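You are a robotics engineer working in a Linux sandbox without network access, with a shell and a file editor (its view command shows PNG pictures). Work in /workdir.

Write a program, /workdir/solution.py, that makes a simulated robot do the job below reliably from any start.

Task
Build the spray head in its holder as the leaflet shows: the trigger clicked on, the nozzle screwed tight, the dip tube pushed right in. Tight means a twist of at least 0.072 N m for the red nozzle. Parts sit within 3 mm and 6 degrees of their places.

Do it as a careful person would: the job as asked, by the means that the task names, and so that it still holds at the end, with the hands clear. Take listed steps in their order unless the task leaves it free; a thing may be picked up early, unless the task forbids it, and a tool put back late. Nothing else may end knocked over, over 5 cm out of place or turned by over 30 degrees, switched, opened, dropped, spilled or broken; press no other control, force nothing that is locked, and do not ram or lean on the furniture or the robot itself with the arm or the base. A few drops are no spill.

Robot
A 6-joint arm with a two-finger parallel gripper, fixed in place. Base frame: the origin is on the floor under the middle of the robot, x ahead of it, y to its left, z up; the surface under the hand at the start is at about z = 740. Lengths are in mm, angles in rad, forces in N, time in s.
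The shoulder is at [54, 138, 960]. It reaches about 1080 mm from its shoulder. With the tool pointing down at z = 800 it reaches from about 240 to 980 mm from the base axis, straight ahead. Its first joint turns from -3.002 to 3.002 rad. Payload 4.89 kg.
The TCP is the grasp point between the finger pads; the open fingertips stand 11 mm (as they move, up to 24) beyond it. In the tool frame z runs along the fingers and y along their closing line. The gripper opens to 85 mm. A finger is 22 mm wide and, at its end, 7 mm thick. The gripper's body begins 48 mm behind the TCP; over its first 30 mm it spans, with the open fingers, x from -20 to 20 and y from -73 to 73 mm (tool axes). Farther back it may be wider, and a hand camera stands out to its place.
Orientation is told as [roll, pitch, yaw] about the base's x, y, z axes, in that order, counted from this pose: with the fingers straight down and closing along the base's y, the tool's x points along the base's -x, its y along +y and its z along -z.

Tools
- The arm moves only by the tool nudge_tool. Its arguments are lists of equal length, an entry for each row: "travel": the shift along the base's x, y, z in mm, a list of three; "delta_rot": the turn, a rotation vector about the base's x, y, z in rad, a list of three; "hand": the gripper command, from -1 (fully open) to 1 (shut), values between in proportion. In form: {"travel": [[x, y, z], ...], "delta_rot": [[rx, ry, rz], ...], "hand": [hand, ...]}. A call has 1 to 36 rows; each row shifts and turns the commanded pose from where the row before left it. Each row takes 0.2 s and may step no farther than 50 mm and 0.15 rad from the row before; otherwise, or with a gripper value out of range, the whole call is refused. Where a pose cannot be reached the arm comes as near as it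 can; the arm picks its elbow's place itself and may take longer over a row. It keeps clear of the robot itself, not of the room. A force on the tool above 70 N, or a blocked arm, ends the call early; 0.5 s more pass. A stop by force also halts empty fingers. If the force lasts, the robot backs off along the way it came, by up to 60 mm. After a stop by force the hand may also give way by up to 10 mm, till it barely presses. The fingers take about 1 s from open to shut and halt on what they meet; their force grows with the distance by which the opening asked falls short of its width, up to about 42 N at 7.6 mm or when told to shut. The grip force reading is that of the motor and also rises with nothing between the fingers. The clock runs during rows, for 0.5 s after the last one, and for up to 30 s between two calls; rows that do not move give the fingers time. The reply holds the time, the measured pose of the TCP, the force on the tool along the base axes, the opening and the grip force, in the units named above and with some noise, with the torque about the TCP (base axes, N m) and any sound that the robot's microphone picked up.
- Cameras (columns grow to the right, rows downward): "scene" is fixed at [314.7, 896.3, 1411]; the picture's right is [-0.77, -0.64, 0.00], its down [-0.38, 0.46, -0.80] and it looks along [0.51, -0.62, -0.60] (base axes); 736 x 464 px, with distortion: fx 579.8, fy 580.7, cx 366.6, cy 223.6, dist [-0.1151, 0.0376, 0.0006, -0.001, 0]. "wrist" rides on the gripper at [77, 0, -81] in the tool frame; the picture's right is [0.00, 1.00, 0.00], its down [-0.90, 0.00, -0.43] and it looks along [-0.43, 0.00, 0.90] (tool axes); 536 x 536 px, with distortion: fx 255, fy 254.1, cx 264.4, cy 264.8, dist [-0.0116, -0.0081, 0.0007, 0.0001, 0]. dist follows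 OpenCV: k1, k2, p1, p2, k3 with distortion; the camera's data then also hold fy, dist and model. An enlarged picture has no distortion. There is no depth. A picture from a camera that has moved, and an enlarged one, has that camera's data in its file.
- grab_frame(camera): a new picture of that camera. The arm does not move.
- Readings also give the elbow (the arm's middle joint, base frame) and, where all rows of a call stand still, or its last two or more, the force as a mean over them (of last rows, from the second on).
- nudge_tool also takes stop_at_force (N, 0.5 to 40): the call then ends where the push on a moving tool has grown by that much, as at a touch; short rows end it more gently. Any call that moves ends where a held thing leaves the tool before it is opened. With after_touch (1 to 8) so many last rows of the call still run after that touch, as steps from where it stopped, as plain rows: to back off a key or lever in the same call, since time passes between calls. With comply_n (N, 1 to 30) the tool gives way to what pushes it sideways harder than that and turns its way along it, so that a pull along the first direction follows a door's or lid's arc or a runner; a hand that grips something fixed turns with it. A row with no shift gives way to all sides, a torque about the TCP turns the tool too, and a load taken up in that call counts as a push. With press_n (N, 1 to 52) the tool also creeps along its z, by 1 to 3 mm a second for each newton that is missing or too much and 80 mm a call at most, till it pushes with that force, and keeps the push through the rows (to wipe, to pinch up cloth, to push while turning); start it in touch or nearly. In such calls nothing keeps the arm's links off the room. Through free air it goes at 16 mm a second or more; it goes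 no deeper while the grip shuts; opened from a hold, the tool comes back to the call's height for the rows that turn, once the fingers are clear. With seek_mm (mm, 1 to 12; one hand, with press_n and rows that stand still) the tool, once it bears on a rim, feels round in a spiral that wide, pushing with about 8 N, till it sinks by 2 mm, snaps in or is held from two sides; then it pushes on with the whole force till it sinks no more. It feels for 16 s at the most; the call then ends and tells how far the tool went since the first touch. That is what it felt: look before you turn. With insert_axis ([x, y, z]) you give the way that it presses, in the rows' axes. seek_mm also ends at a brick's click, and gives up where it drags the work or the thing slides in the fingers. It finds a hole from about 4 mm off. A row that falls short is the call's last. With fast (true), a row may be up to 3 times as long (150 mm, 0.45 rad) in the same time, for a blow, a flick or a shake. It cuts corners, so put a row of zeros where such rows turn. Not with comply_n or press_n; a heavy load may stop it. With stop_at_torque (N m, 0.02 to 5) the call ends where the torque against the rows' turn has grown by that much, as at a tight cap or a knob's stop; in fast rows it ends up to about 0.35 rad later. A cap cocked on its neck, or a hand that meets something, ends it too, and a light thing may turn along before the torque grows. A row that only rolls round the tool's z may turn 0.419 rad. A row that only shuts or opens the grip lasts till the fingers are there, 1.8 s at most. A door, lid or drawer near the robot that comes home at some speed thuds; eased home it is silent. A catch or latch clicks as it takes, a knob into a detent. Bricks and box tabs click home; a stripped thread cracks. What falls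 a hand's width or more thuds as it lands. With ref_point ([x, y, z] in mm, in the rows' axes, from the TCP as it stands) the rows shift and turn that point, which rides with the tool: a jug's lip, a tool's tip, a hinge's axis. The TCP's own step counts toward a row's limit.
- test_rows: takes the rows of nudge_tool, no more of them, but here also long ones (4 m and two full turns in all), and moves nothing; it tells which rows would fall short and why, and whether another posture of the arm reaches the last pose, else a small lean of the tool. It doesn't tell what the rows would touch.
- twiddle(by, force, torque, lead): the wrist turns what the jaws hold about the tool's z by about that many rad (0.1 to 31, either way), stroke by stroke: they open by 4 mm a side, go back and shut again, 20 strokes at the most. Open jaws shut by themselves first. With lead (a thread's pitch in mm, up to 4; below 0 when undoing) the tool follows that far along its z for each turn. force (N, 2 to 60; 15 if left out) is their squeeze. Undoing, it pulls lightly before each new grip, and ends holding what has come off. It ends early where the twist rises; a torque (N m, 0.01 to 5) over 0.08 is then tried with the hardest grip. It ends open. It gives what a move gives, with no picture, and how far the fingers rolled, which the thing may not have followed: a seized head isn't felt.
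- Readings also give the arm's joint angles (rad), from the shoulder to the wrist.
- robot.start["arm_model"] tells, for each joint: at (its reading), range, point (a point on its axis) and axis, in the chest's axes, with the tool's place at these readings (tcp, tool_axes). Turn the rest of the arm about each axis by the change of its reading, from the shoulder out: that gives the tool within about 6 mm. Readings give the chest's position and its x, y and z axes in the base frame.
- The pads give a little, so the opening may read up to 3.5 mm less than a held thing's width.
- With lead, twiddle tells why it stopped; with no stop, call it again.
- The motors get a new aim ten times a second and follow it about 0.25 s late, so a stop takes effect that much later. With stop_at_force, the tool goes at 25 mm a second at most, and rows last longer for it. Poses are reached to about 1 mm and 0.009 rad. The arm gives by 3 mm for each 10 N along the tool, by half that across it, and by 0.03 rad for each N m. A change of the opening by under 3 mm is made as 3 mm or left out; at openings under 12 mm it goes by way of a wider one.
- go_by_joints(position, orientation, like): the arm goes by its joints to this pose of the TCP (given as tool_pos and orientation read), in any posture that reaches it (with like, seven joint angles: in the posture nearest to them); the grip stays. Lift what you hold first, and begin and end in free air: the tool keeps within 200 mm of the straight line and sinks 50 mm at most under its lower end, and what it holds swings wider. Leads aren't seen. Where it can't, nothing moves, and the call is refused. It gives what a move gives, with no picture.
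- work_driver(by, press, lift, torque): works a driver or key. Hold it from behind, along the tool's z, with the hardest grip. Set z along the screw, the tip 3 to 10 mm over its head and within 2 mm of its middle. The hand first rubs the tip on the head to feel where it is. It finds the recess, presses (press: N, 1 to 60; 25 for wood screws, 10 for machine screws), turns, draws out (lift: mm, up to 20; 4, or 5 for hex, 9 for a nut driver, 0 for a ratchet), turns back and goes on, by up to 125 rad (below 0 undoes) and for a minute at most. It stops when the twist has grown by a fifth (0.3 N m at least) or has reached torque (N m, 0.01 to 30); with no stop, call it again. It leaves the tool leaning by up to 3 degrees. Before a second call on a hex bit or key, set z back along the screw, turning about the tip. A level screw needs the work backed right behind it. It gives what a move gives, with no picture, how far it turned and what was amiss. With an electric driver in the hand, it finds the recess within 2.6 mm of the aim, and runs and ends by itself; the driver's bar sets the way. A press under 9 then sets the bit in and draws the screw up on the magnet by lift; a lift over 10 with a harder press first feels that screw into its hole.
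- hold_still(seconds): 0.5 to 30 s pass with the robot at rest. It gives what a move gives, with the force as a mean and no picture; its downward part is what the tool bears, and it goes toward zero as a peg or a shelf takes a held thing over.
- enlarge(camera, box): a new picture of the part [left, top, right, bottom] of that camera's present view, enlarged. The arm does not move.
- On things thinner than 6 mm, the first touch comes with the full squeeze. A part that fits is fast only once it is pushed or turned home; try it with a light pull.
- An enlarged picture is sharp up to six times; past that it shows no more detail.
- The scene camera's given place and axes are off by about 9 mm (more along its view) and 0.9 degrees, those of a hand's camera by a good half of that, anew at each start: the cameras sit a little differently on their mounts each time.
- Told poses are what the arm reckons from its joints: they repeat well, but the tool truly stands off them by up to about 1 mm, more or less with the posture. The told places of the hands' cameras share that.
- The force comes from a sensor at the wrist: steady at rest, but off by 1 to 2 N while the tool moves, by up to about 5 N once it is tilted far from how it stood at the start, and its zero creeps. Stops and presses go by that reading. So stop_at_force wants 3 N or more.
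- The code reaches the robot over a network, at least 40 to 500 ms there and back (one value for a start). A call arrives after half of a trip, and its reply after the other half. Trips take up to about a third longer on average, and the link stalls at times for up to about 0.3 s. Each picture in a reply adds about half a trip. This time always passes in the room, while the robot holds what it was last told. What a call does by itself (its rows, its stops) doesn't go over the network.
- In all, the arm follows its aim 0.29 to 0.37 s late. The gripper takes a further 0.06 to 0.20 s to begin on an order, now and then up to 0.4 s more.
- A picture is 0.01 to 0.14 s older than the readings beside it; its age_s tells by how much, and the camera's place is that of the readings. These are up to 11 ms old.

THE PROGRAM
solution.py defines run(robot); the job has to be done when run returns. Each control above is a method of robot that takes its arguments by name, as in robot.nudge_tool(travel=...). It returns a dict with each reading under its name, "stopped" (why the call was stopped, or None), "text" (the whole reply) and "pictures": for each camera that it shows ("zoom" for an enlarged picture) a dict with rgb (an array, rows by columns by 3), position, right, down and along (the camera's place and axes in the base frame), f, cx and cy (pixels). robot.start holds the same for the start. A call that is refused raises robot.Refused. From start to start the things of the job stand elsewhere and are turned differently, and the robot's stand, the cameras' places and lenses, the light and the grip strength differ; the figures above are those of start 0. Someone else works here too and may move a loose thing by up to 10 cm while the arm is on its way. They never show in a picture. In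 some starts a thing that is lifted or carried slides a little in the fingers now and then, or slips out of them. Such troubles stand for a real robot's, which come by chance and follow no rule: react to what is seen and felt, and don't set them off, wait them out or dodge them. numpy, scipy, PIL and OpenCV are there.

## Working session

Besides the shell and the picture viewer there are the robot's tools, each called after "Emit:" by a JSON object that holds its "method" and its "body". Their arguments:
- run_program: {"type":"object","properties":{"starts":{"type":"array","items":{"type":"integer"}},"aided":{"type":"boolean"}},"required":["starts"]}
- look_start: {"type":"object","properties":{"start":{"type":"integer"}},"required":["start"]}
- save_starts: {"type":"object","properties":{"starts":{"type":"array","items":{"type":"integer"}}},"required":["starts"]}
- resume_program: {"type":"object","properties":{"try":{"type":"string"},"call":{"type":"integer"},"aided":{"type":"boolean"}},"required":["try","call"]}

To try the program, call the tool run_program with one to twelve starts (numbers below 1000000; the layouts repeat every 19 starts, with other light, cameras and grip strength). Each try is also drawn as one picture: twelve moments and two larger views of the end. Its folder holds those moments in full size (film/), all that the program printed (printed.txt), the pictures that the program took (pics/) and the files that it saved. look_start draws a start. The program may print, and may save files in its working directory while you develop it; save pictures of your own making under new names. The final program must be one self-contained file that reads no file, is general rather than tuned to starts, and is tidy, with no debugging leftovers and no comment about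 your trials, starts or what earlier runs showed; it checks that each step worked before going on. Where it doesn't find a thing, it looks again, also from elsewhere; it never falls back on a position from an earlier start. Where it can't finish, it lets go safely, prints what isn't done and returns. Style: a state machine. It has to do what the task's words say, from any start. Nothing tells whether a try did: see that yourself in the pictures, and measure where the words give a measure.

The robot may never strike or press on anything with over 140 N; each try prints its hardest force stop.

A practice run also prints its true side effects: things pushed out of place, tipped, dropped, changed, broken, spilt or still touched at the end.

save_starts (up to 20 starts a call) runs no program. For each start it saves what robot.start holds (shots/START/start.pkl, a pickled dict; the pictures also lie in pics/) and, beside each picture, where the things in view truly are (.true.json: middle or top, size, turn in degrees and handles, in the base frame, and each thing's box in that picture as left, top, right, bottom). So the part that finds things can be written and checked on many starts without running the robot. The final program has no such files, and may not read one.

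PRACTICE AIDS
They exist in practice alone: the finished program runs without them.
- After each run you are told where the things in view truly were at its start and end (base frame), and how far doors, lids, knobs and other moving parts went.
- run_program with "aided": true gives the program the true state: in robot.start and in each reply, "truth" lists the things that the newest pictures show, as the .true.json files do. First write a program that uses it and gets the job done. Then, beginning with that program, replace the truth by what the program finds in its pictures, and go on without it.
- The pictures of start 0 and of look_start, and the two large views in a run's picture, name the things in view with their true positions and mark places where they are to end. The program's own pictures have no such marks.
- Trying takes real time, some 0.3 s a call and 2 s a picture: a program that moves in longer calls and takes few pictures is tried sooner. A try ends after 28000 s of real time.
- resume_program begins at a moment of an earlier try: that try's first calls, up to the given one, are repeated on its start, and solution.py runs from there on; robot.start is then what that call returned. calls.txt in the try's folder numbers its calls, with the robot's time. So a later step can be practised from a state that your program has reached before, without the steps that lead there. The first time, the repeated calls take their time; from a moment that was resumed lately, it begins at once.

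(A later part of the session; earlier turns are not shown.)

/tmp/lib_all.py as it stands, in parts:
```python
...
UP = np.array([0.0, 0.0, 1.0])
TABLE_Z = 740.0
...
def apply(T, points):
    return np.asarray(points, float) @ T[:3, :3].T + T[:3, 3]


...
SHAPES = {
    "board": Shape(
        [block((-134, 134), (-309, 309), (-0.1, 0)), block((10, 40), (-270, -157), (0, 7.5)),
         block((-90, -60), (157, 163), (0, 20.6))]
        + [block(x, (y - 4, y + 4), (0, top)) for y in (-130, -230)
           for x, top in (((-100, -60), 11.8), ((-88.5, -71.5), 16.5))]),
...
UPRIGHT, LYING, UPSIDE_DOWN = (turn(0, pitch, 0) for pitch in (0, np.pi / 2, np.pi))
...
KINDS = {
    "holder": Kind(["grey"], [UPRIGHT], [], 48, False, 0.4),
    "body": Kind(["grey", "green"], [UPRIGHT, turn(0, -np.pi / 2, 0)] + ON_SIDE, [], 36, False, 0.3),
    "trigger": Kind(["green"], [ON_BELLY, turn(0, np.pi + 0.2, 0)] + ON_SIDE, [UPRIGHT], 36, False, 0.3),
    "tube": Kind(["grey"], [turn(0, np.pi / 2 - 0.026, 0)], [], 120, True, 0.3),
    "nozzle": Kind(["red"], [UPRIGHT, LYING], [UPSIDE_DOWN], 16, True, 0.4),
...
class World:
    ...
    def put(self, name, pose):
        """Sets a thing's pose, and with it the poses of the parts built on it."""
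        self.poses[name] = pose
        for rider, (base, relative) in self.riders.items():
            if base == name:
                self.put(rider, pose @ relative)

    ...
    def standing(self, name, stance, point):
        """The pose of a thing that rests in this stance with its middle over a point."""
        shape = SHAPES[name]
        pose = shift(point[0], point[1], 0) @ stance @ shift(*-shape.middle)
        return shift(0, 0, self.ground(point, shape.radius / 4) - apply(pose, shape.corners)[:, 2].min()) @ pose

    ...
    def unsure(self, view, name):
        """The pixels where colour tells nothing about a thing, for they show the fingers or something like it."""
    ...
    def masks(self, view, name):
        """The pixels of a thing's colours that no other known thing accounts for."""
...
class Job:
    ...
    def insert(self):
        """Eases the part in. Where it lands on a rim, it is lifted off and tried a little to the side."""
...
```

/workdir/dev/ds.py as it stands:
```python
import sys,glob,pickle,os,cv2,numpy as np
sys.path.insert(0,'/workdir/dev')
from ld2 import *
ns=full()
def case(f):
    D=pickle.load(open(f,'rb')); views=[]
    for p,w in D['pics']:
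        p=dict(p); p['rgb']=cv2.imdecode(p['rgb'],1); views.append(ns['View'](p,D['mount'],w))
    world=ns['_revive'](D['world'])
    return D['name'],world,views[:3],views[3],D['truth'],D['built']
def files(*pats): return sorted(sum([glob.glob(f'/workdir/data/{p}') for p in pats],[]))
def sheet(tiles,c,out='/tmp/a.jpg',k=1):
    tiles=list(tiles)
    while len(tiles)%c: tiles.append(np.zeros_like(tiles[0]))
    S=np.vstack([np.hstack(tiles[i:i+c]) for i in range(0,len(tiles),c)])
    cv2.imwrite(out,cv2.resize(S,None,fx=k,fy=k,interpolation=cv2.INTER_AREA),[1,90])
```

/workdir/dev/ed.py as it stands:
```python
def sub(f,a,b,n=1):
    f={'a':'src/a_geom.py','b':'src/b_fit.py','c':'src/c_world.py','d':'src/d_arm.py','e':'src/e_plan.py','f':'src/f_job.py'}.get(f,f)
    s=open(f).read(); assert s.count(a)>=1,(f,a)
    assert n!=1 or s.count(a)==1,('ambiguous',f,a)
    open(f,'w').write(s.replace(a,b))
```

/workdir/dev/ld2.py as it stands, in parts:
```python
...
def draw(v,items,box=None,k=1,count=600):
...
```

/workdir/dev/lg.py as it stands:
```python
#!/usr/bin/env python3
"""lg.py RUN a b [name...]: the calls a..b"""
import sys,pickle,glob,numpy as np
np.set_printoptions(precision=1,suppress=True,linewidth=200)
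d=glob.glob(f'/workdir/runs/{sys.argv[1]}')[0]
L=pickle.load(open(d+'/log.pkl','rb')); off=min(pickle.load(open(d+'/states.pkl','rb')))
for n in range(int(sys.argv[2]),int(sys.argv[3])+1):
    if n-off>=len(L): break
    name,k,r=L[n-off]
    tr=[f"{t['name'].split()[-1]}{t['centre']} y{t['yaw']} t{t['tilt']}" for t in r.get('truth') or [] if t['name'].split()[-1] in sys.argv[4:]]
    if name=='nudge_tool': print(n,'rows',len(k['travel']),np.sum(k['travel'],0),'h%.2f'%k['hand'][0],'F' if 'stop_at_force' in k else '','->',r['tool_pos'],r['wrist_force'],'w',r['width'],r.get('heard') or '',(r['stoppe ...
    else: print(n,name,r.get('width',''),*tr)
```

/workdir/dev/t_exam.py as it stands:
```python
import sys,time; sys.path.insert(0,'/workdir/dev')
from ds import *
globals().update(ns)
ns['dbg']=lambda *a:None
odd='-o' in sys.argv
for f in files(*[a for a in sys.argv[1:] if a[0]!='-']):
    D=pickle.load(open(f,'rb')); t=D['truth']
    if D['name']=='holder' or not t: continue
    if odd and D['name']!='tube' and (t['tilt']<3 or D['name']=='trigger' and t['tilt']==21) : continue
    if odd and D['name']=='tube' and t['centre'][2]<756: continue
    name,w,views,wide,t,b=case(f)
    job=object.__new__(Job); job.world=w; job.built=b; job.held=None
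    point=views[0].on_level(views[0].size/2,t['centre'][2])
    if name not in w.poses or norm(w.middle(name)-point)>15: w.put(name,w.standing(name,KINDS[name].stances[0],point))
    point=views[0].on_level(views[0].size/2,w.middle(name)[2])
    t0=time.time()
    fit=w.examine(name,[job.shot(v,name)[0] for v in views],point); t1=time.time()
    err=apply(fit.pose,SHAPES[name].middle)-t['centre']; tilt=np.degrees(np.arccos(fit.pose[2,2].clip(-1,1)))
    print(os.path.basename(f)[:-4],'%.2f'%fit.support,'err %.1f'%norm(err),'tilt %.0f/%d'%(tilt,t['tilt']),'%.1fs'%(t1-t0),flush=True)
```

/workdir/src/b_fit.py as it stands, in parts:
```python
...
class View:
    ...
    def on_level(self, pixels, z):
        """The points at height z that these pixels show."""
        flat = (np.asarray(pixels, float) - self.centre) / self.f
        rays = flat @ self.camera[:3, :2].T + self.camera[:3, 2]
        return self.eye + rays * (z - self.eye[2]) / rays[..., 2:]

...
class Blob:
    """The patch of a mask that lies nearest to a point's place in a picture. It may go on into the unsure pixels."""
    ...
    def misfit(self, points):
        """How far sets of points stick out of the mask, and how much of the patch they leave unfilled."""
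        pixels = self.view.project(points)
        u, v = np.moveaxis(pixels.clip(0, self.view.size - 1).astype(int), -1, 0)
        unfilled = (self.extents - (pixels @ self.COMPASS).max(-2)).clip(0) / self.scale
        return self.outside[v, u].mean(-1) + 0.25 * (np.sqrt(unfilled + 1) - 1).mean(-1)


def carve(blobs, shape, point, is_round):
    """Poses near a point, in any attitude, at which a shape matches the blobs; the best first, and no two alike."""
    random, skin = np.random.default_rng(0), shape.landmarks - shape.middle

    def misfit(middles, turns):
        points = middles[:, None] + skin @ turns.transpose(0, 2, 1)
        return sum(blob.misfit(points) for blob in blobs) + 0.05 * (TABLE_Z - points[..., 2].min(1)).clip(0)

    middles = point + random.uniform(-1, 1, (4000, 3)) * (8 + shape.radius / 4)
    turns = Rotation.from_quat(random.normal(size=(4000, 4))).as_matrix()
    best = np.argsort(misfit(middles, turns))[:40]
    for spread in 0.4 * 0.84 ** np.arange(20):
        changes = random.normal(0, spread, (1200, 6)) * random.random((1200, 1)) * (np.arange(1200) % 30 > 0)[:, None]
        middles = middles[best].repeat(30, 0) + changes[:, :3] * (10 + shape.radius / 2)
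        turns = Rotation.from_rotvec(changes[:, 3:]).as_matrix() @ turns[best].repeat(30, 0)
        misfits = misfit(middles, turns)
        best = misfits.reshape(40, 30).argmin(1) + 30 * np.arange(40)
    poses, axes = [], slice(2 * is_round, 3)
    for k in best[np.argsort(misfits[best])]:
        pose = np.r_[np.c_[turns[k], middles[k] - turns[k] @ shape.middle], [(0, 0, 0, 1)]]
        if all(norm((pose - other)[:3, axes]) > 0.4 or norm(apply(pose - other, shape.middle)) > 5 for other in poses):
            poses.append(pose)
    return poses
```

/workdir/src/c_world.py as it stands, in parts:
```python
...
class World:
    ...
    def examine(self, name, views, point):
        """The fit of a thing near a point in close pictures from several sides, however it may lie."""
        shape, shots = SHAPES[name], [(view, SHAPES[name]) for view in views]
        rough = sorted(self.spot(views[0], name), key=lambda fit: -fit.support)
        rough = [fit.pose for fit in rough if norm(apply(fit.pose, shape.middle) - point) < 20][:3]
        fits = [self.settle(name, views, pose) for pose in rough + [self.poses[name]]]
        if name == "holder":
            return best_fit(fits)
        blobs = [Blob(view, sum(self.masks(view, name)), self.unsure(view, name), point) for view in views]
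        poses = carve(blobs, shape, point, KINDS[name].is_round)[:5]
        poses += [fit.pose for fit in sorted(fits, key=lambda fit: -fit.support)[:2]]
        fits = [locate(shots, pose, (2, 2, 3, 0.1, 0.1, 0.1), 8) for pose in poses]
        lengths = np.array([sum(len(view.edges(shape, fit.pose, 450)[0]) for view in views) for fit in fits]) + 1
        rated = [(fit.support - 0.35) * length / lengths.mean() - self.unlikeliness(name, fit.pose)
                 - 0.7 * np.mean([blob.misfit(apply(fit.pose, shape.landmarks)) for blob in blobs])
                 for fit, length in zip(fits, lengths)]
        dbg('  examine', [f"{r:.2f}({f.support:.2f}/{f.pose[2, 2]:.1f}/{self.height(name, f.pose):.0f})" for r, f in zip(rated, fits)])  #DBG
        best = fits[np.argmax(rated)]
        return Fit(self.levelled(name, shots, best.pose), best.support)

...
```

```bash
cd /workdir && cat > /tmp/v.py <<'EOF'
import sys; sys.path.insert(0,'/workdir/dev')
from ds import *
globals().update(ns)
tiles=[]
for f in files(*sys.argv[1:]):
    name,w,views,wide,t,b=case(f)
    point=views[0].on_level(views[0].size/2,t['centre'][2]); w.put(name,w.standing(name,UPRIGHT,point))
    blobs=[Blob(v,sum(w.masks(v,name)),w.unsure(v,name),point) for v in views]
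    poses=carve(blobs,SHAPES[name],point,False)
    print([(round(float(sum(b.misfit(apply(p,SHAPES[name].landmarks)) for b in blobs)),2),round(p[2,2],1)) for p in poses[:8]])
    for v in views:
        im=draw(v,[(SHAPES[name],poses[0])]).copy(); m=sum(w.masks(v,name))>0.6; u=w.unsure(v,name)
        im[m]=im[m]*0.5+(0,0,127); im[u]=im[u]*0.5+(127,0,0); tiles.append(im)
sheet(tiles,3,k=0.8)
EOF
python3 /tmp/v.py body_028s91_95.pkl body_028s91_161.pkl
```

```text
[(0.49, np.float64(-0.4)), (0.53, np.float64(-0.4)), (0.54, np.float64(0.7)), (0.56, np.float64(-0.2)), (0.59, np.float64(0.8)), (0.63, np.float64(-0.7)), (0.64, np.float64(1.0)), (0.66, np.float64(-0.9))]
[(0.49, np.float64(-0.4)), (0.58, np.float64(-0.2)), (0.59, np.float64(-0.2)), (0.61, np.float64(0.6)), (0.62, np.float64(0.8)), (0.62, np.float64(0.8)), (0.64, np.float64(-0.3)), (0.64, np.float64(-0.7))]
```

View /tmp/a.jpg

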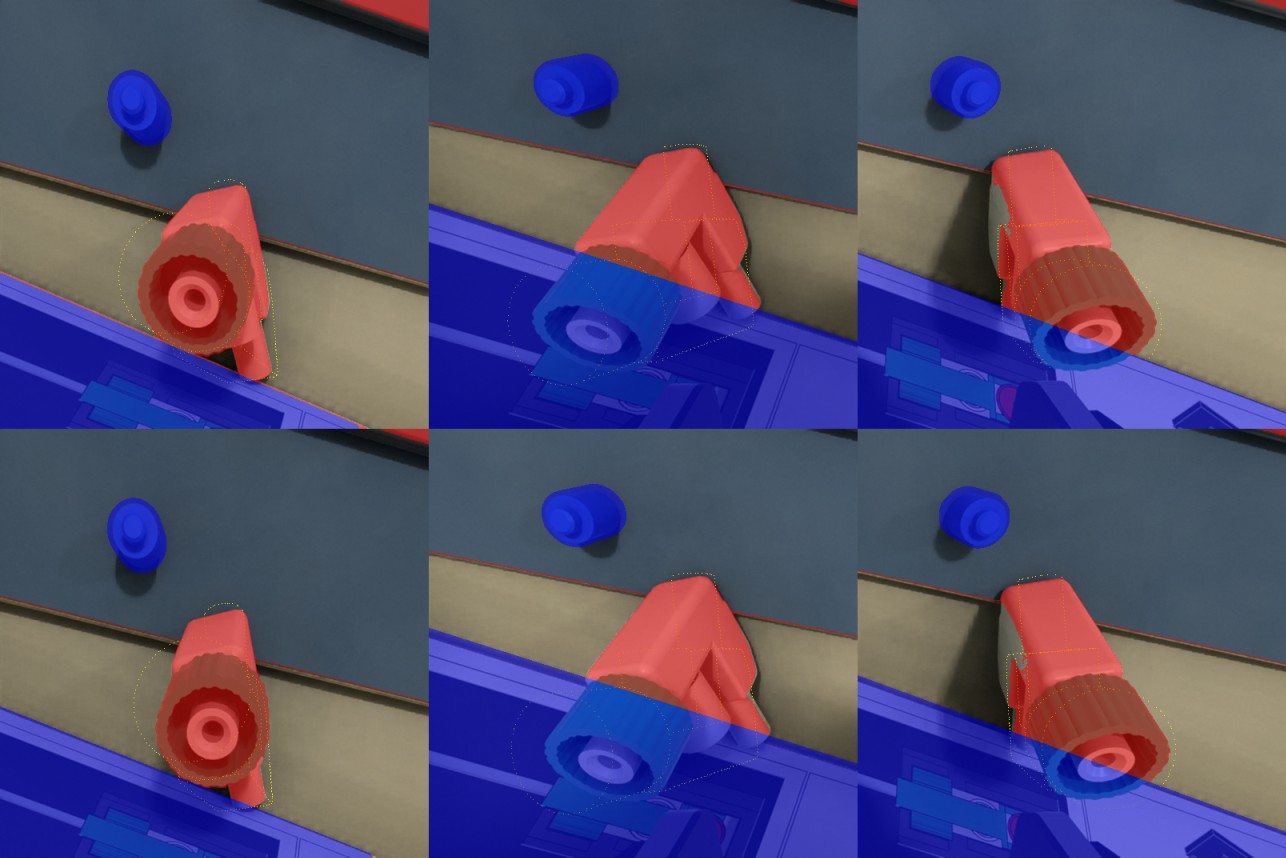

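```bash
cd /workdir && cat > /tmp/e.py <<'EOF'
import sys; sys.path.insert(0,'dev')
from ed import sub
s=open('src/b_fit.py').read()
a=s.index('def carve('); b=s.index('    poses, axes = [], slice')
s=s[:a]+'''def carve(blobs, shape, point, stances, is_round):
    """Poses near a point, in any attitude, at which a shape matches the blobs; the best first, and no two alike."""
    random, skin = np.random.default_rng(0), shape.landmarks - shape.middle

    def misfit(middles, turns):
        points = middles[:, None] + skin @ turns.transpose(0, 2, 1)
        return sum(blob.misfit(points) for blob in blobs) + 0.05 * (TABLE_Z - points[..., 2].min(1)).clip(0)

    middles = point + random.uniform(-1, 1, (6000, 3)) * (8 + shape.radius / 4)
    turns = Rotation.from_quat(random.normal(size=(6000, 4))).as_matrix()
    turns[::2] = Rotation.from_rotvec(random.uniform(-np.pi, np.pi, (3000, 1)) * UP).as_matrix()
    turns[::2] = turns[::2] @ random.choice(stances, 3000)[:, :3, :3]
    misfits = misfit(middles, turns)
    for spread, count in zip(0.4 * 0.84 ** np.arange(20), [120, 120, 90, 90, 60, 60] + [35] * 14):
        best, size = np.argsort(misfits)[:count], 30 * count
        changes = random.normal(0, spread, (size, 6)) * random.random((size, 1)) * (np.arange(size) % 30 > 0)[:, None]
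        middles = middles[best].repeat(30, 0) + changes[:, :3] * (10 + shape.radius / 2)
        turns = Rotation.from_rotvec(changes[:, 3:]).as_matrix() @ turns[best].repeat(30, 0)
        misfits = misfit(middles, turns)
        best = misfits.reshape(count, 30).argmin(1) + 30 * np.arange(count)
        middles, turns, misfits = middles[best], turns[best], misfits[best]
'''+s[b:]
s=s.replace('for k in best[np.argsort(misfits[best])]:','for k in np.argsort(misfits):')
open('src/b_fit.py','w').write(s)
sub('c','carve(blobs, shape, point, KINDS[name].is_round)[:5]','carve(blobs, shape, point, kind.stances + kind.postures, kind.is_round)[:5]')
sub('c','''        shape, shots = SHAPES[name], [(view, SHAPES[name]) for view in views]
        rough = sorted(self.spot''','''        kind, shape, shots = KINDS[name], SHAPES[name], [(view, SHAPES[name]) for view in views]
        rough = sorted(self.spot''')
EOF
python3 /tmp/e.py; for c in 0.0 0.5 1.5; do echo CAP $c; CAP=$c python3 dev/t_exam.py -o 'body_028s91*'; done
```

```text
CAP 0.0
body_028s91_117 0.66 err 2.2 tilt 105/106 4.4s
body_028s91_139 0.70 err 2.2 tilt 105/106 4.3s
body_028s91_161 0.78 err 2.4 tilt 105/106 4.1s
body_028s91_176 0.77 err 2.1 tilt 105/106 2.8s
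body_028s91_199 0.80 err 2.0 tilt 90/90 4.1s
body_028s91_80 0.74 err 2.4 tilt 112/113 3.4s
body_028s91_95 0.74 err 2.2 tilt 105/106 4.0s
CAP 0.5
body_028s91_117 0.66 err 2.2 tilt 105/106 4.2s
body_028s91_139 0.70 err 2.2 tilt 105/106 3.5s
body_028s91_161 0.54 err 3.3 tilt 106/106 4.0s
body_028s91_176 0.77 err 2.1 tilt 105/106 4.1s
body_028s91_199 0.80 err 2.0 tilt 90/90 3.7s
body_028s91_80 0.73 err 2.4 tilt 112/113 3.8s
body_028s91_95 0.74 err 2.2 tilt 105/106 3.6s
CAP 1.5
body_028s91_117 0.65 err 2.2 tilt 105/106 3.1s
body_028s91_139 0.69 err 2.2 tilt 105/106 2.8s
body_028s91_161 0.78 err 2.4 tilt 105/106 3.3s
body_028s91_176 0.77 err 2.1 tilt 105/106 3.0s
body_028s91_199 0.80 err 2.0 tilt 90/90 2.9s
body_028s91_80 0.73 err 2.4 tilt 112/113 3.2s
body_028s91_95 0.74 err 2.2 tilt 105/106 3.6s
```

```bash
cd /workdir && (CAP=0.5 OMP_NUM_THREADS=1 python3 dev/t_exam.py -o 'body*' 'n*' 'p*' 't*' > /tmp/exam_newA.txt 2>&1 & CAP=0.5 OMP_NUM_THREADS=1 python3 dev/t_exam.py -o 's*' > /tmp/exam_newB.txt 2>&1; wait); cat /tmp/exam_newA.txt /tmp/exam_newB.txt > /tmp/exam_new.txt; wc -l /tmp/exam_new.txt; awk '{split($6,a,"/"); d=a[1]-a[2]; if ($2<0.6 || $4>3.5 || (d>8||d<-8) && (d+2*a[2]-180>8 || d+2*a[2]-180<-8)) print}' /tmp/exam_new.txt
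```

```text
Still running in the background as job /tmp/bash_jobs.1000/64f36a80f556 (pid 8381).
```

```bash
cd /workdir && awk '/STATE find tube/{c=1} c' runs/028_start91/debug.txt | cut -c1-200 | grep -v "stopped: stopped in row" | head -130
```

```text
[520] STATE find tube t=1021 cpu=229
[527]   examine ['0.50(0.89/0.1/1)', '-0.37(0.59/-0.1/-6)', '0.48(0.87/0.1/1)', '0.48(0.88/0.1/1)']
[527] study tube [] 0.888 [458.18 131.65 743.59] x->38.4 z[0.235 0.967 0.099] middle [476.01 205.14 751.12] TRUE [475.0, 204.0, 750.0] yaw 76.0 tilt 68
[527] STATE plan tube t=1030 cpu=236
[527] plan False 16 6.128 15 [483.5  236.02 775.15] x->-103.6 z[ 0.023  0.096 -0.995] 11.561 [542.93 304.9  775.36] x->-60.0 z[-0.013  0.023 -1.   ]
[527] STATE pick tube t=1030 cpu=237
[530] confirm tube False 0.92 [-0.34 -0.43  0.  ] -0.001
[530] line up [-0.24 -0.45 -0.  ] [-0.  0. -0.]
[534] gripped 6.1 of 6 short 0.0 standoff 15 [ 0.  -1.2 -1.4] [0.18, -0.01, 0.01]
[535] STATE put_down tube t=1051 cpu=237
[540] put down [0.45 0.01 2.19]
[542] STATE find tube t=1065 cpu=237
[550]   examine ['0.52(0.90/0.0/1)', '-0.28(0.61/-0.1/-5)', '0.53(0.92/0.0/1)', '0.52(0.92/0.0/1)']
[550] study tube [] 0.917 [599.28 211.09 752.64] x->92.0 z[-0.501  0.865  0.029] middle [561.22 276.83 754.84] TRUE [560.0, 276.0, 754.0] yaw 120.0 tilt 62
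[550] STATE plan tube t=1077 cpu=244
[550] plan True 3 6.28 15 [571.54 259.01 775.01] x->120.1 z[-0.015  0.025 -1.   ] 6.371 [-20.77   0.    56.  ] x->147.4 z[ 1. -0.  0.]
[550] STATE pick tube t=1077 cpu=244
[553] confirm tube False 0.97 [-1.22  0.32  0.  ] -0.001
[553] line up [-1.18  0.34  0.  ] [-0. -0. -0.]
[555] confirm tube False 0.95 [-0.08 -0.11  0.  ] 0.0
[555] line up [-0.1  -0.12  0.  ] [-0. -0.  0.]
[559] gripped 6.1 of 6 short 0.0 standoff 15 [ 0.  -1.2 -0.6] [0.18, 0.0, 0.0]
[560] STATE carry tube t=1098 cpu=244
[562] in hand tube 0.62 [-1.37  0.46 -0.  ] [-0.    0.   -0.01]
[562] in hand tube 0.56 [-0.44  0.41  1.47] [-0.01 -0.03 -0.01]
[566] in hand tube 0.33 [ 0.33 -0.6   0.  ] [ 0.   -0.   -0.01]
[566] in hand tube 0.39 [ 0.32 -0.6  -2.45] [ 0.01 -0.18  0.  ]
[566] setback: the tube is not held as planned
[566] STATE recover tube t=1110 cpu=246
[567] STATE find tube t=1115 cpu=246
[574] study holder [] 0.891 [640.06 354.3  748.7 ] x->-90.8 z[-0. -0.  1.] middle [640.06 354.3  771.6 ] TRUE [639.0, 354.0, 772.0] yaw -91.0 tilt 0
[574] STATE replan tube t=1126 cpu=249
[574] STATE put_down tube t=1126 cpu=249
[576] setback: the part has left the fingers
[576] STATE recover tube t=1140 cpu=249
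[577] STATE find tube t=1144 cpu=249
[580]   scan tube ['0.83+0.98@[639. 536.]', '0.82+0.89@[637. 535.]', '0.81+0.98@[639. 536.]', '0.80+0.65@[638. 535.]', '0.62+0.87@[637. 535.]'] TRUE [638.0, 535.0, 754.0] yaw -148.0 tilt 63
[585]   examine ['0.54(0.90/0.0/1)', '-0.02(0.66/-0.0/-4)', '-0.06(0.60/-0.0/1)', '-0.16(0.81/0.0/2)', '0.54(0.89/0.0/1)', '0.55(0.90/0.0/1)']
[585] study tube [] 0.898 [702.87 576.78 753.66] x->-73.7 z[-0.845 -0.534  0.021] middle [638.63 536.2  755.26] TRUE [638.0, 535.0, 754.0] yaw -148.0 tilt 63
[585] STATE plan tube t=1158 cpu=262
[585] plan True 1 6.93 15 [661.82 550.85 775.45] x->-147.7 z[-0.018 -0.011 -1.   ] 6.377 [-20.77   0.    49.  ] x->81.5 z[ 1. -0. -0.]
[585] STATE pick tube t=1158 cpu=262
[588] confirm tube False 0.89 [-0.73 -0.85  0.  ] -0.0
[588] line up [-0.74 -0.83  0.  ] [ 0. -0. -0.]
[592] gripped 6.1 of 6 short 0.0 standoff 15 [ 0.1 -1.7 -0.2] [0.25, 0.02, 0.0]
[593] STATE carry tube t=1180 cpu=263
[595] in hand tube 0.61 [ 0.66  0.32 -0.  ] [ 0.01 -0.   -0.01]
[595] in hand tube 0.6 [0.75 0.29 1.89] [ 0.02 -0.02 -0.01]
[599] in hand tube 0.67 [ 0.13  0.01 -0.  ] [ 0.01 -0.    0.  ]
[599] in hand tube 0.64 [0.06 0.01 1.45] [ 0.02 -0.03  0.  ]
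[600] confirm holder False 0.87 [-0.11  0.78  0.  ] -0.001
[600] line up [ 0.01  0.9  -0.  ] [ 0.    0.01 -0.  ]
[601] STATE lay_tube tube t=1192 cpu=265
[604] lay 0 0.0 [-2.6 -0.8  1.2]
[604] STATE insert tube t=1199 cpu=265
[608] insert 0 0 11.046 out 13.659 [-3.2 -2.7  2.4]
[611] in hand tube 0.64 [-0.15  0.07 -0.  ] [-0.  0.  0.]
[611] in hand tube 0.6 [-0.05  0.03  1.75] [-0.   -0.02  0.  ]
[615] insert 0 0.7 22.512 out 24.963 [-5.  -0.5  2.5]
[618] in hand tube 0.65 [-0.01  0.07 -0.  ] [ 0. -0.  0.]
[618] in hand tube 0.62 [0.11 0.03 1.86] [-0.   -0.02  0.  ]
[622] insert 0 -0.7 25.396 out 27.891 [-1.6 -0.9  4. ]
[625] in hand tube 0.65 [ 0.03 -0.08 -0.  ] [-0.  0. -0.]
[625] in hand tube 0.62 [ 0.12 -0.12  1.76] [-0.01 -0.02 -0.  ]
[629] insert 1 0 25.997 out 28.592 [-3.4  1.9  6.3]
[632] in hand tube 0.63 [0.2  0.04 0.  ] [ 0.01 -0.    0.  ]
[632] in hand tube 0.62 [0.09 0.   1.81] [ 0.01 -0.02  0.  ]
[636] insert -1 0 26.094 out 28.697 [-2.5  0.8  4.1]
[639] in hand tube 0.67 [-0.23 -0.01 -0.  ] [ 0. -0. -0.]
[639] in hand tube 0.62 [-0.12 -0.05  1.67] [-0.   -0.02 -0.  ]
[643] insert 0 1.4 27.106 out 29.602 [-6.  -0.1  7.7]
[646] in hand tube 0.66 [ 0.03  0.07 -0.  ] [-0.01  0.    0.  ]
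[646] in hand tube 0.6 [0.12 0.03 1.71] [-0.01 -0.02  0.  ]
[650] insert 0 -1.4 11.686 out 14.355 [ 1.4 -2.   6.1]
[653] in hand tube 0.63 [ 0.01 -0.15 -0.  ] [-0.  0. -0.]
[653] in hand tube 0.61 [ 0.1 -0.2  1.7] [-0.01 -0.02 -0.  ]
[657] insert 1.8 0.4 25.29 out 27.975 [-2.  -1.4 -1.1]
[660] in hand tube 0.57 [ 0.3 -0.   0. ] [-0. -0. -0.]
[660] in hand tube 0.62 [0.07 0.03 0.16] [0.   0.02 0.  ]
[662] insert -1.8 -0.4 0.0 out 3.109 [ 1.  -1.  -1.5]
[662] STATE push_tube tube t=1265 cpu=271
[663] press [ 0.5  1.  -0.1] 2.214 [ 0.  -3.2 -0.4] [0.16, 0.06, 0.02] 6.1
[664] press [0.1 1.2 0.1] 3.316 [-0.1 -4.3 -0.3] [0.15, 0.07, 0.02] 6.1
[665] press [0.4 1.4 0.3] 4.817 [-0.2 -5.8  0.1] [0.13, 0.08, 0.03] 6.1
[666] press [0.4 1.7 0.7] 6.918 [-0.3 -7.9  0.4] [0.06, 0.05, 0.03] 6.1
[667] press [0.2 1.9 0.2] 10.013 [  0.  -11.    0.9] [0.05, 0.05, 0.02] 6.1
[668] STATE release tube t=1272 cpu=271
[670] STATE inspect tube t=1274 cpu=271
[677] base 0.877 [ 1.7  -0.58  0.  ] 0.007
[677] AFTER tube 0.881 0.75 [-1.34 -0.58] [0.18] 0.011 True TRUE [640.0, 305.0, 789.0] yaw -91.0 tilt 67 TRUE [641.0, 406.0, 809.0] yaw -90.0 tilt 0
[677] STATE find  t=1284 cpu=272
[677] STATE finish  t=1284 cpu=272
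[681] FINAL body 0.824 0.714 TRUE [641.0, 406.0, 809.0] yaw -90.0 tilt 0
[681] FINAL trigger 0.819 0.635 TRUE [641.0, 399.0, 834.0] yaw -90.0 tilt 0
[681] FINAL nozzle 0.898 0.732 TRUE [641.0, 431.0, 844.0] yaw 80.0 tilt 0
[681] FINAL TRUE [640.0, 354.0, 772.0] yaw -90.0 tilt 0 TRUE [640.0, 305.0, 789.0] yaw -91.0 tilt 67
```

```bash
cd /workdir && ls runs/028_start91/ | grep -i tube; python3 - <<'EOF'
import cv2,glob,numpy as np
fs=[glob.glob(f'/workdir/runs/028_start91/ov*_{n}_handtube.jpg')[0] for n in (562,566,599,611)]
ims=[cv2.imread(f) for f in fs]
cv2.imwrite('/tmp/a.jpg',cv2.resize(np.vstack([np.hstack(ims[:2]),np.hstack(ims[2:])]),None,fx=.9,fy=.9,interpolation=cv2.INTER_AREA))
EOF
python3 dev/lg.py 028_start91 559 566 tube | cut -c1-200; python3 dev/lg.py 028_start91 600 620 tube holder | cut -c1-230
```

```text
ov069_527_tube.jpg
ov070_530_confirmtube.jpg
ov071_550_tube.jpg
ov072_553_confirmtube.jpg
ov073_555_confirmtube.jpg
ov074_562_handtube.jpg
ov075_566_handtube.jpg
ov077_585_tube.jpg
ov078_588_confirmtube.jpg
ov079_595_handtube.jpg
ov080_599_handtube.jpg
ov082_611_handtube.jpg
ov083_618_handtube.jpg
ov084_625_handtube.jpg
ov085_632_handtube.jpg
ov086_639_handtube.jpg
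ov087_646_handtube.jpg
ov088_653_handtube.jpg
ov089_660_handtube.jpg
ov090_677_aftertube.jpg
559 rows 1 [0. 0. 0.] h1.00  -> [570.7, 259.4, 775.0] [0.0, -1.2, -0.6] w 6.1   tube[561.0, 276.0, 755.0] y120.0 t83
560 rows 6 [ 0.  0. 25.] h1.00 F -> [570.2, 259.4, 800.0] [-0.3, -1.2, -1.5] w 6.1   tube[560.0, 276.0, 780.0] y120.0 t83
561 enlarge  tube[560.0, 276.0, 780.0] y120.0 t83
562 enlarge  tube[560.0, 276.0, 780.0] y120.0 t83
563 rows 35 [69.6 35.  75.2] h1.00  -> [640.0, 294.7, 875.8] [-0.5, -1.1, -0.8] w 6.1   tube[640.0, 279.0, 841.0] y-91.0 t97
564 rows 10 [  0.   0. -25.] h1.00 F -> [639.7, 294.3, 850.5] [0.0, -1.2, -1.3] w 6.1   tube[639.0, 279.0, 816.0] y-91.0 t97
565 enlarge  tube[639.0, 279.0, 816.0] y-91.0 t97
566 enlarge  tube[639.0, 279.0, 816.0] y-91.0 t97
600 enlarge  holder[639.0, 354.0, 772.0] y-91.0 t0 tube[639.0, 277.0, 828.0] y-91.0 t71
601 rows 2 [0.  0.9 0.1] h1.00  -> [640.0, 304.2, 849.8] [0.1, -1.6, -0.5] w 6.1   holder[639.0, 354.0, 772.0] y-91.0 t0 tube[639.0, 277.0, 828.0] y-91.0 t71
602 rows 11 [  0.   0. -28.] h1.00 F -> [640.4, 304.3, 822.4] [-1.0, -0.7, 0.2] w 6.1   holder[639.0, 354.0, 772.0] y-91.0 t0 tube[639.0, 278.0, 801.0] y-91.0 t71
603 rows 2 [ 0.2 11.   0.1] h1.00  -> [640.4, 315.5, 822.8] [0.1, -1.6, -0.7] w 6.1   holder[639.0, 354.0, 772.0] y-91.0 t0 tube[639.0, 289.0, 801.0] y-91.0 t71
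604 rows 9 [  0.  -0. -12.] h1.00 F -> [639.6, 315.6, 811.1] [-2.6, -0.8, 1.2] w 6.1   holder[639.0, 354.0, 772.0] y-91.0 t0 tube[638.0, 289.0, 789.0] y-91.0 t71
605 rows 2 [ 0.   0.3 -0.1] h1.00  -> [639.7, 315.6, 811.1] [-2.6, -0.8, 1.2] w 6.1   holder[639.0, 354.0, 772.0] y-91.0 t0 tube[638.0, 289.0, 789.0] y-92.0 t71
606 rows 18 [ 0.2 16.   0. ] h1.00 F -> [639.7, 320.3, 811.0] [-0.5, -1.7, 0.6] w 6.1  stopped in row 10: the force on the tool chan holder[639.0, 354.0, 772.0] y-91.0 t0 tube[639.0, 293.0, 789.0] y-91.0 t71
607 rows 1 [0.  1.3 0. ] h1.00  -> [639.8, 320.5, 811.0] [-2.0, -4.9, 1.9] w 6.1   holder[639.0, 354.0, 772.0] y-91.0 t0 tube[639.0, 294.0, 789.0] y-91.0 t71
608 rows 1 [ 0.  -1.1  0. ] h1.00  -> [639.9, 320.5, 811.0] [-3.2, -2.7, 2.4] w 6.1   holder[639.0, 354.0, 772.0] y-91.0 t0 tube[639.0, 294.0, 789.0] y-91.0 t71
609 rows 6 [ -0.2 -16.4  -0.2] h1.00  -> [639.7, 304.5, 811.2] [-2.2, 1.1, 0.6] w 6.1   holder[639.0, 354.0, 772.0] y-91.0 t0 tube[638.0, 278.0, 789.0] y-91.0 t71
610 enlarge  holder[639.0, 354.0, 772.0] y-91.0 t0 tube[638.0, 278.0, 789.0] y-91.0 t71
611 enlarge  holder[639.0, 354.0, 772.0] y-91.0 t0 tube[638.0, 278.0, 789.0] y-91.0 t71
612 rows 2 [ 0.9 -0.3 -0.2] h1.00  -> [639.8, 304.1, 811.2] [-4.3, 0.6, 1.3] w 6.1   holder[639.0, 354.0, 772.0] y-91.0 t0 tube[638.0, 277.0, 789.0] y-91.0 t71
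613 rows 29 [ 0.4 27.5  0. ] h1.00 F -> [639.6, 308.9, 811.1] [-2.8, 1.1, 1.9] w 6.1  stopped in row 8: the force on the tool chang holder[639.0, 354.0, 772.0] y-91.0 t0 tube[639.0, 282.0, 789.0] y-91.0 t71
614 rows 1 [0.  1.3 0. ] h1.00  -> [639.7, 309.0, 811.1] [-3.9, -2.6, 2.1] w 6.1   holder[639.0, 354.0, 772.0] y-91.0 t0 tube[639.0, 282.0, 789.0] y-91.0 t71
615 rows 1 [ 0.  -1.2  0. ] h1.00  -> [639.8, 309.0, 811.1] [-5.0, -0.5, 2.5] w 6.1   holder[639.0, 354.0, 772.0] y-91.0 t0 tube[639.0, 282.0, 789.0] y-92.0 t71
616 rows 3 [ 0.2 -5.1 -0.2] h1.00  -> [640.0, 304.9, 811.3] [-6.2, 3.6, 4.3] w 6.1   holder[639.0, 354.0, 772.0] y-91.0 t0 tube[639.0, 278.0, 789.0] y-92.0 t71
617 enlarge  holder[639.0, 354.0, 772.0] y-91.0 t0 tube[639.0, 278.0, 789.0] y-92.0 t71
618 enlarge  holder[639.0, 354.0, 772.0] y-91.0 t0 tube[639.0, 278.0, 789.0] y-92.0 t71
619 rows 2 [-1.2 -0.2 -0.2] h1.00  -> [639.9, 304.1, 810.9] [-3.4, 2.2, 3.9] w 6.1   holder[639.0, 354.0, 772.0] y-91.0 t0 tube[639.0, 277.0, 789.0] y-91.0 t71
620 rows 29 [ 0.4 27.5  0. ] h1.00 F -> [639.9, 305.9, 811.3] [-2.0, 1.1, 2.0] w 6.1  stopped in row 6: the force on the tool chang holder[639.0, 354.0, 772.0] y-91.0 t0 tube[639.0, 279.0, 789.0] y-91.0 t71
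```

View /tmp/a.jpg

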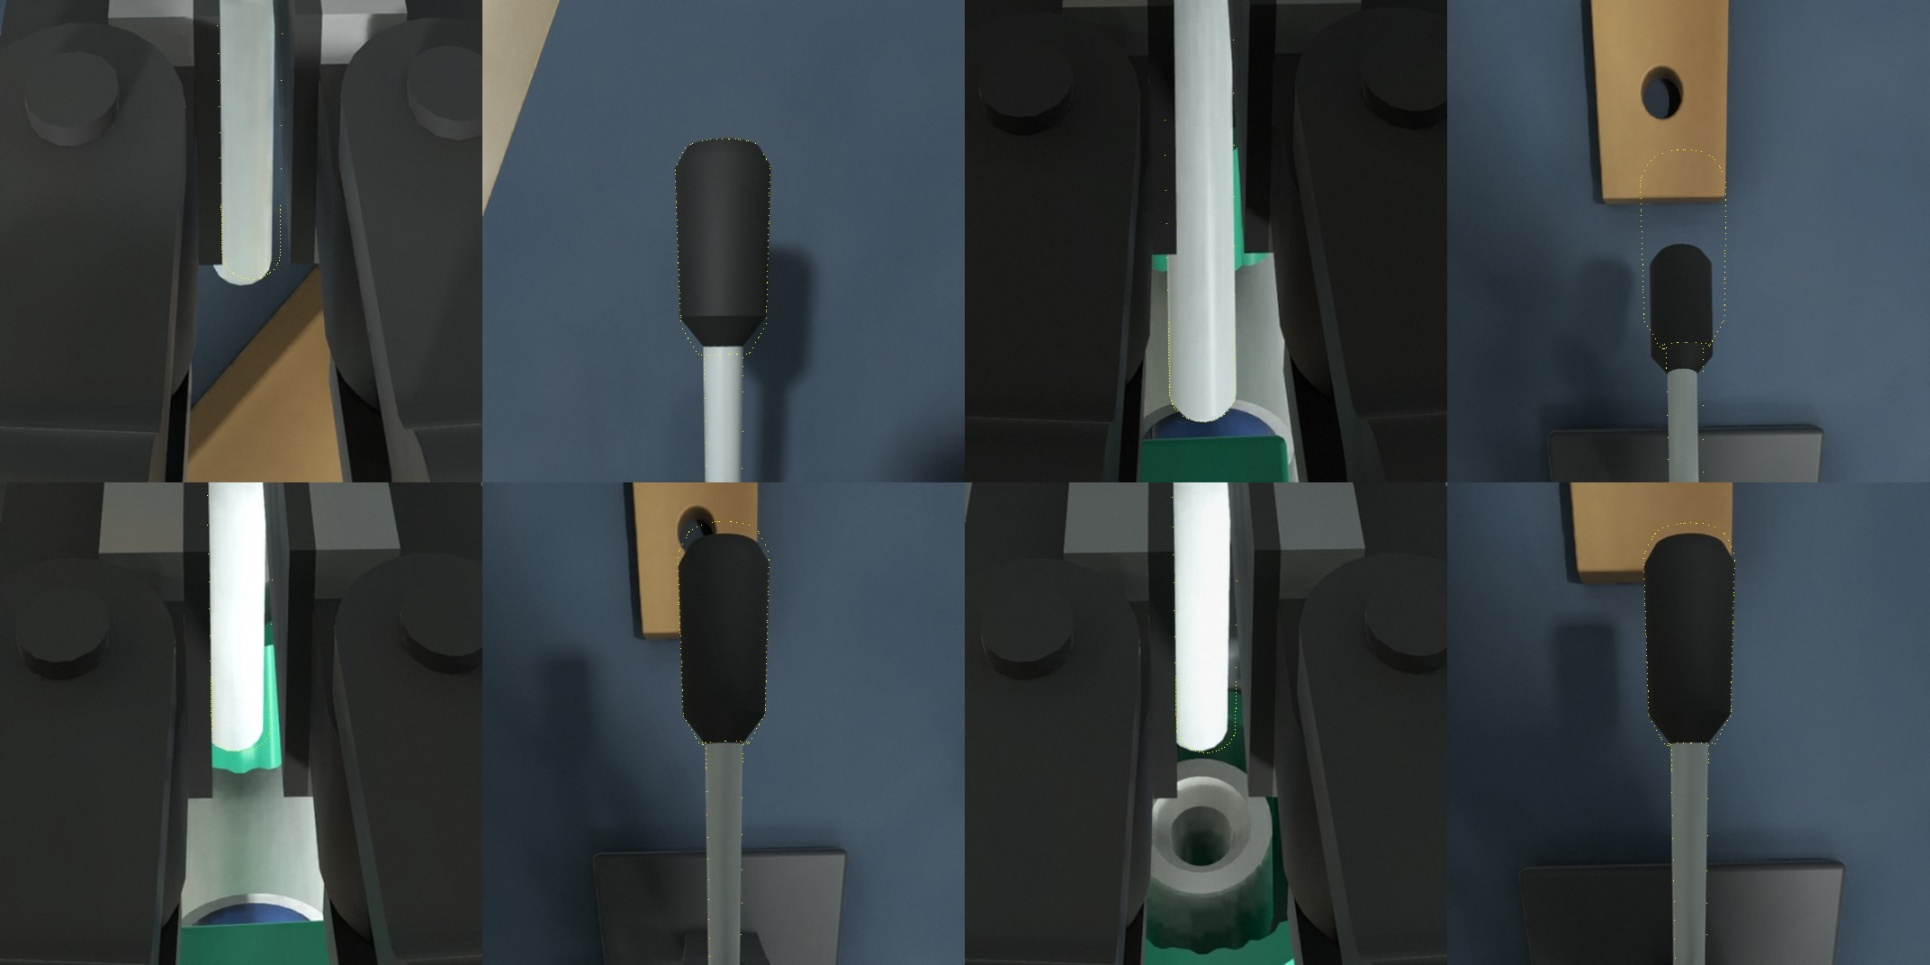

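```bash
cd /workdir && grep -h "in hand tube" runs/028_start*/debug.txt | awk '{print $5}' | sort -n | awk '{a[NR]=$1} END{print a[1],a[int(NR/4)],a[int(NR/2)],a[int(3*NR/4)],a[NR]}'; python3 - <<'EOF'
import cv2,glob,numpy as np
fs=[sorted(glob.glob(f'/workdir/runs/028_start{n}/ov*_handtube.jpg'))[-1] for n in (78,79,80,81,82,85,86,87)]
ims=[cv2.imread(f)[:,110:430] for f in fs]
cv2.imwrite('/tmp/a.jpg',np.vstack([np.hstack(ims[:4]),np.hstack(ims[4:])]))
EOF
cat /tmp/exam_newA.txt /tmp/exam_newB.txt | wc -l
```

```text
0.33 0.62 0.67 0.74 0.84
237
```

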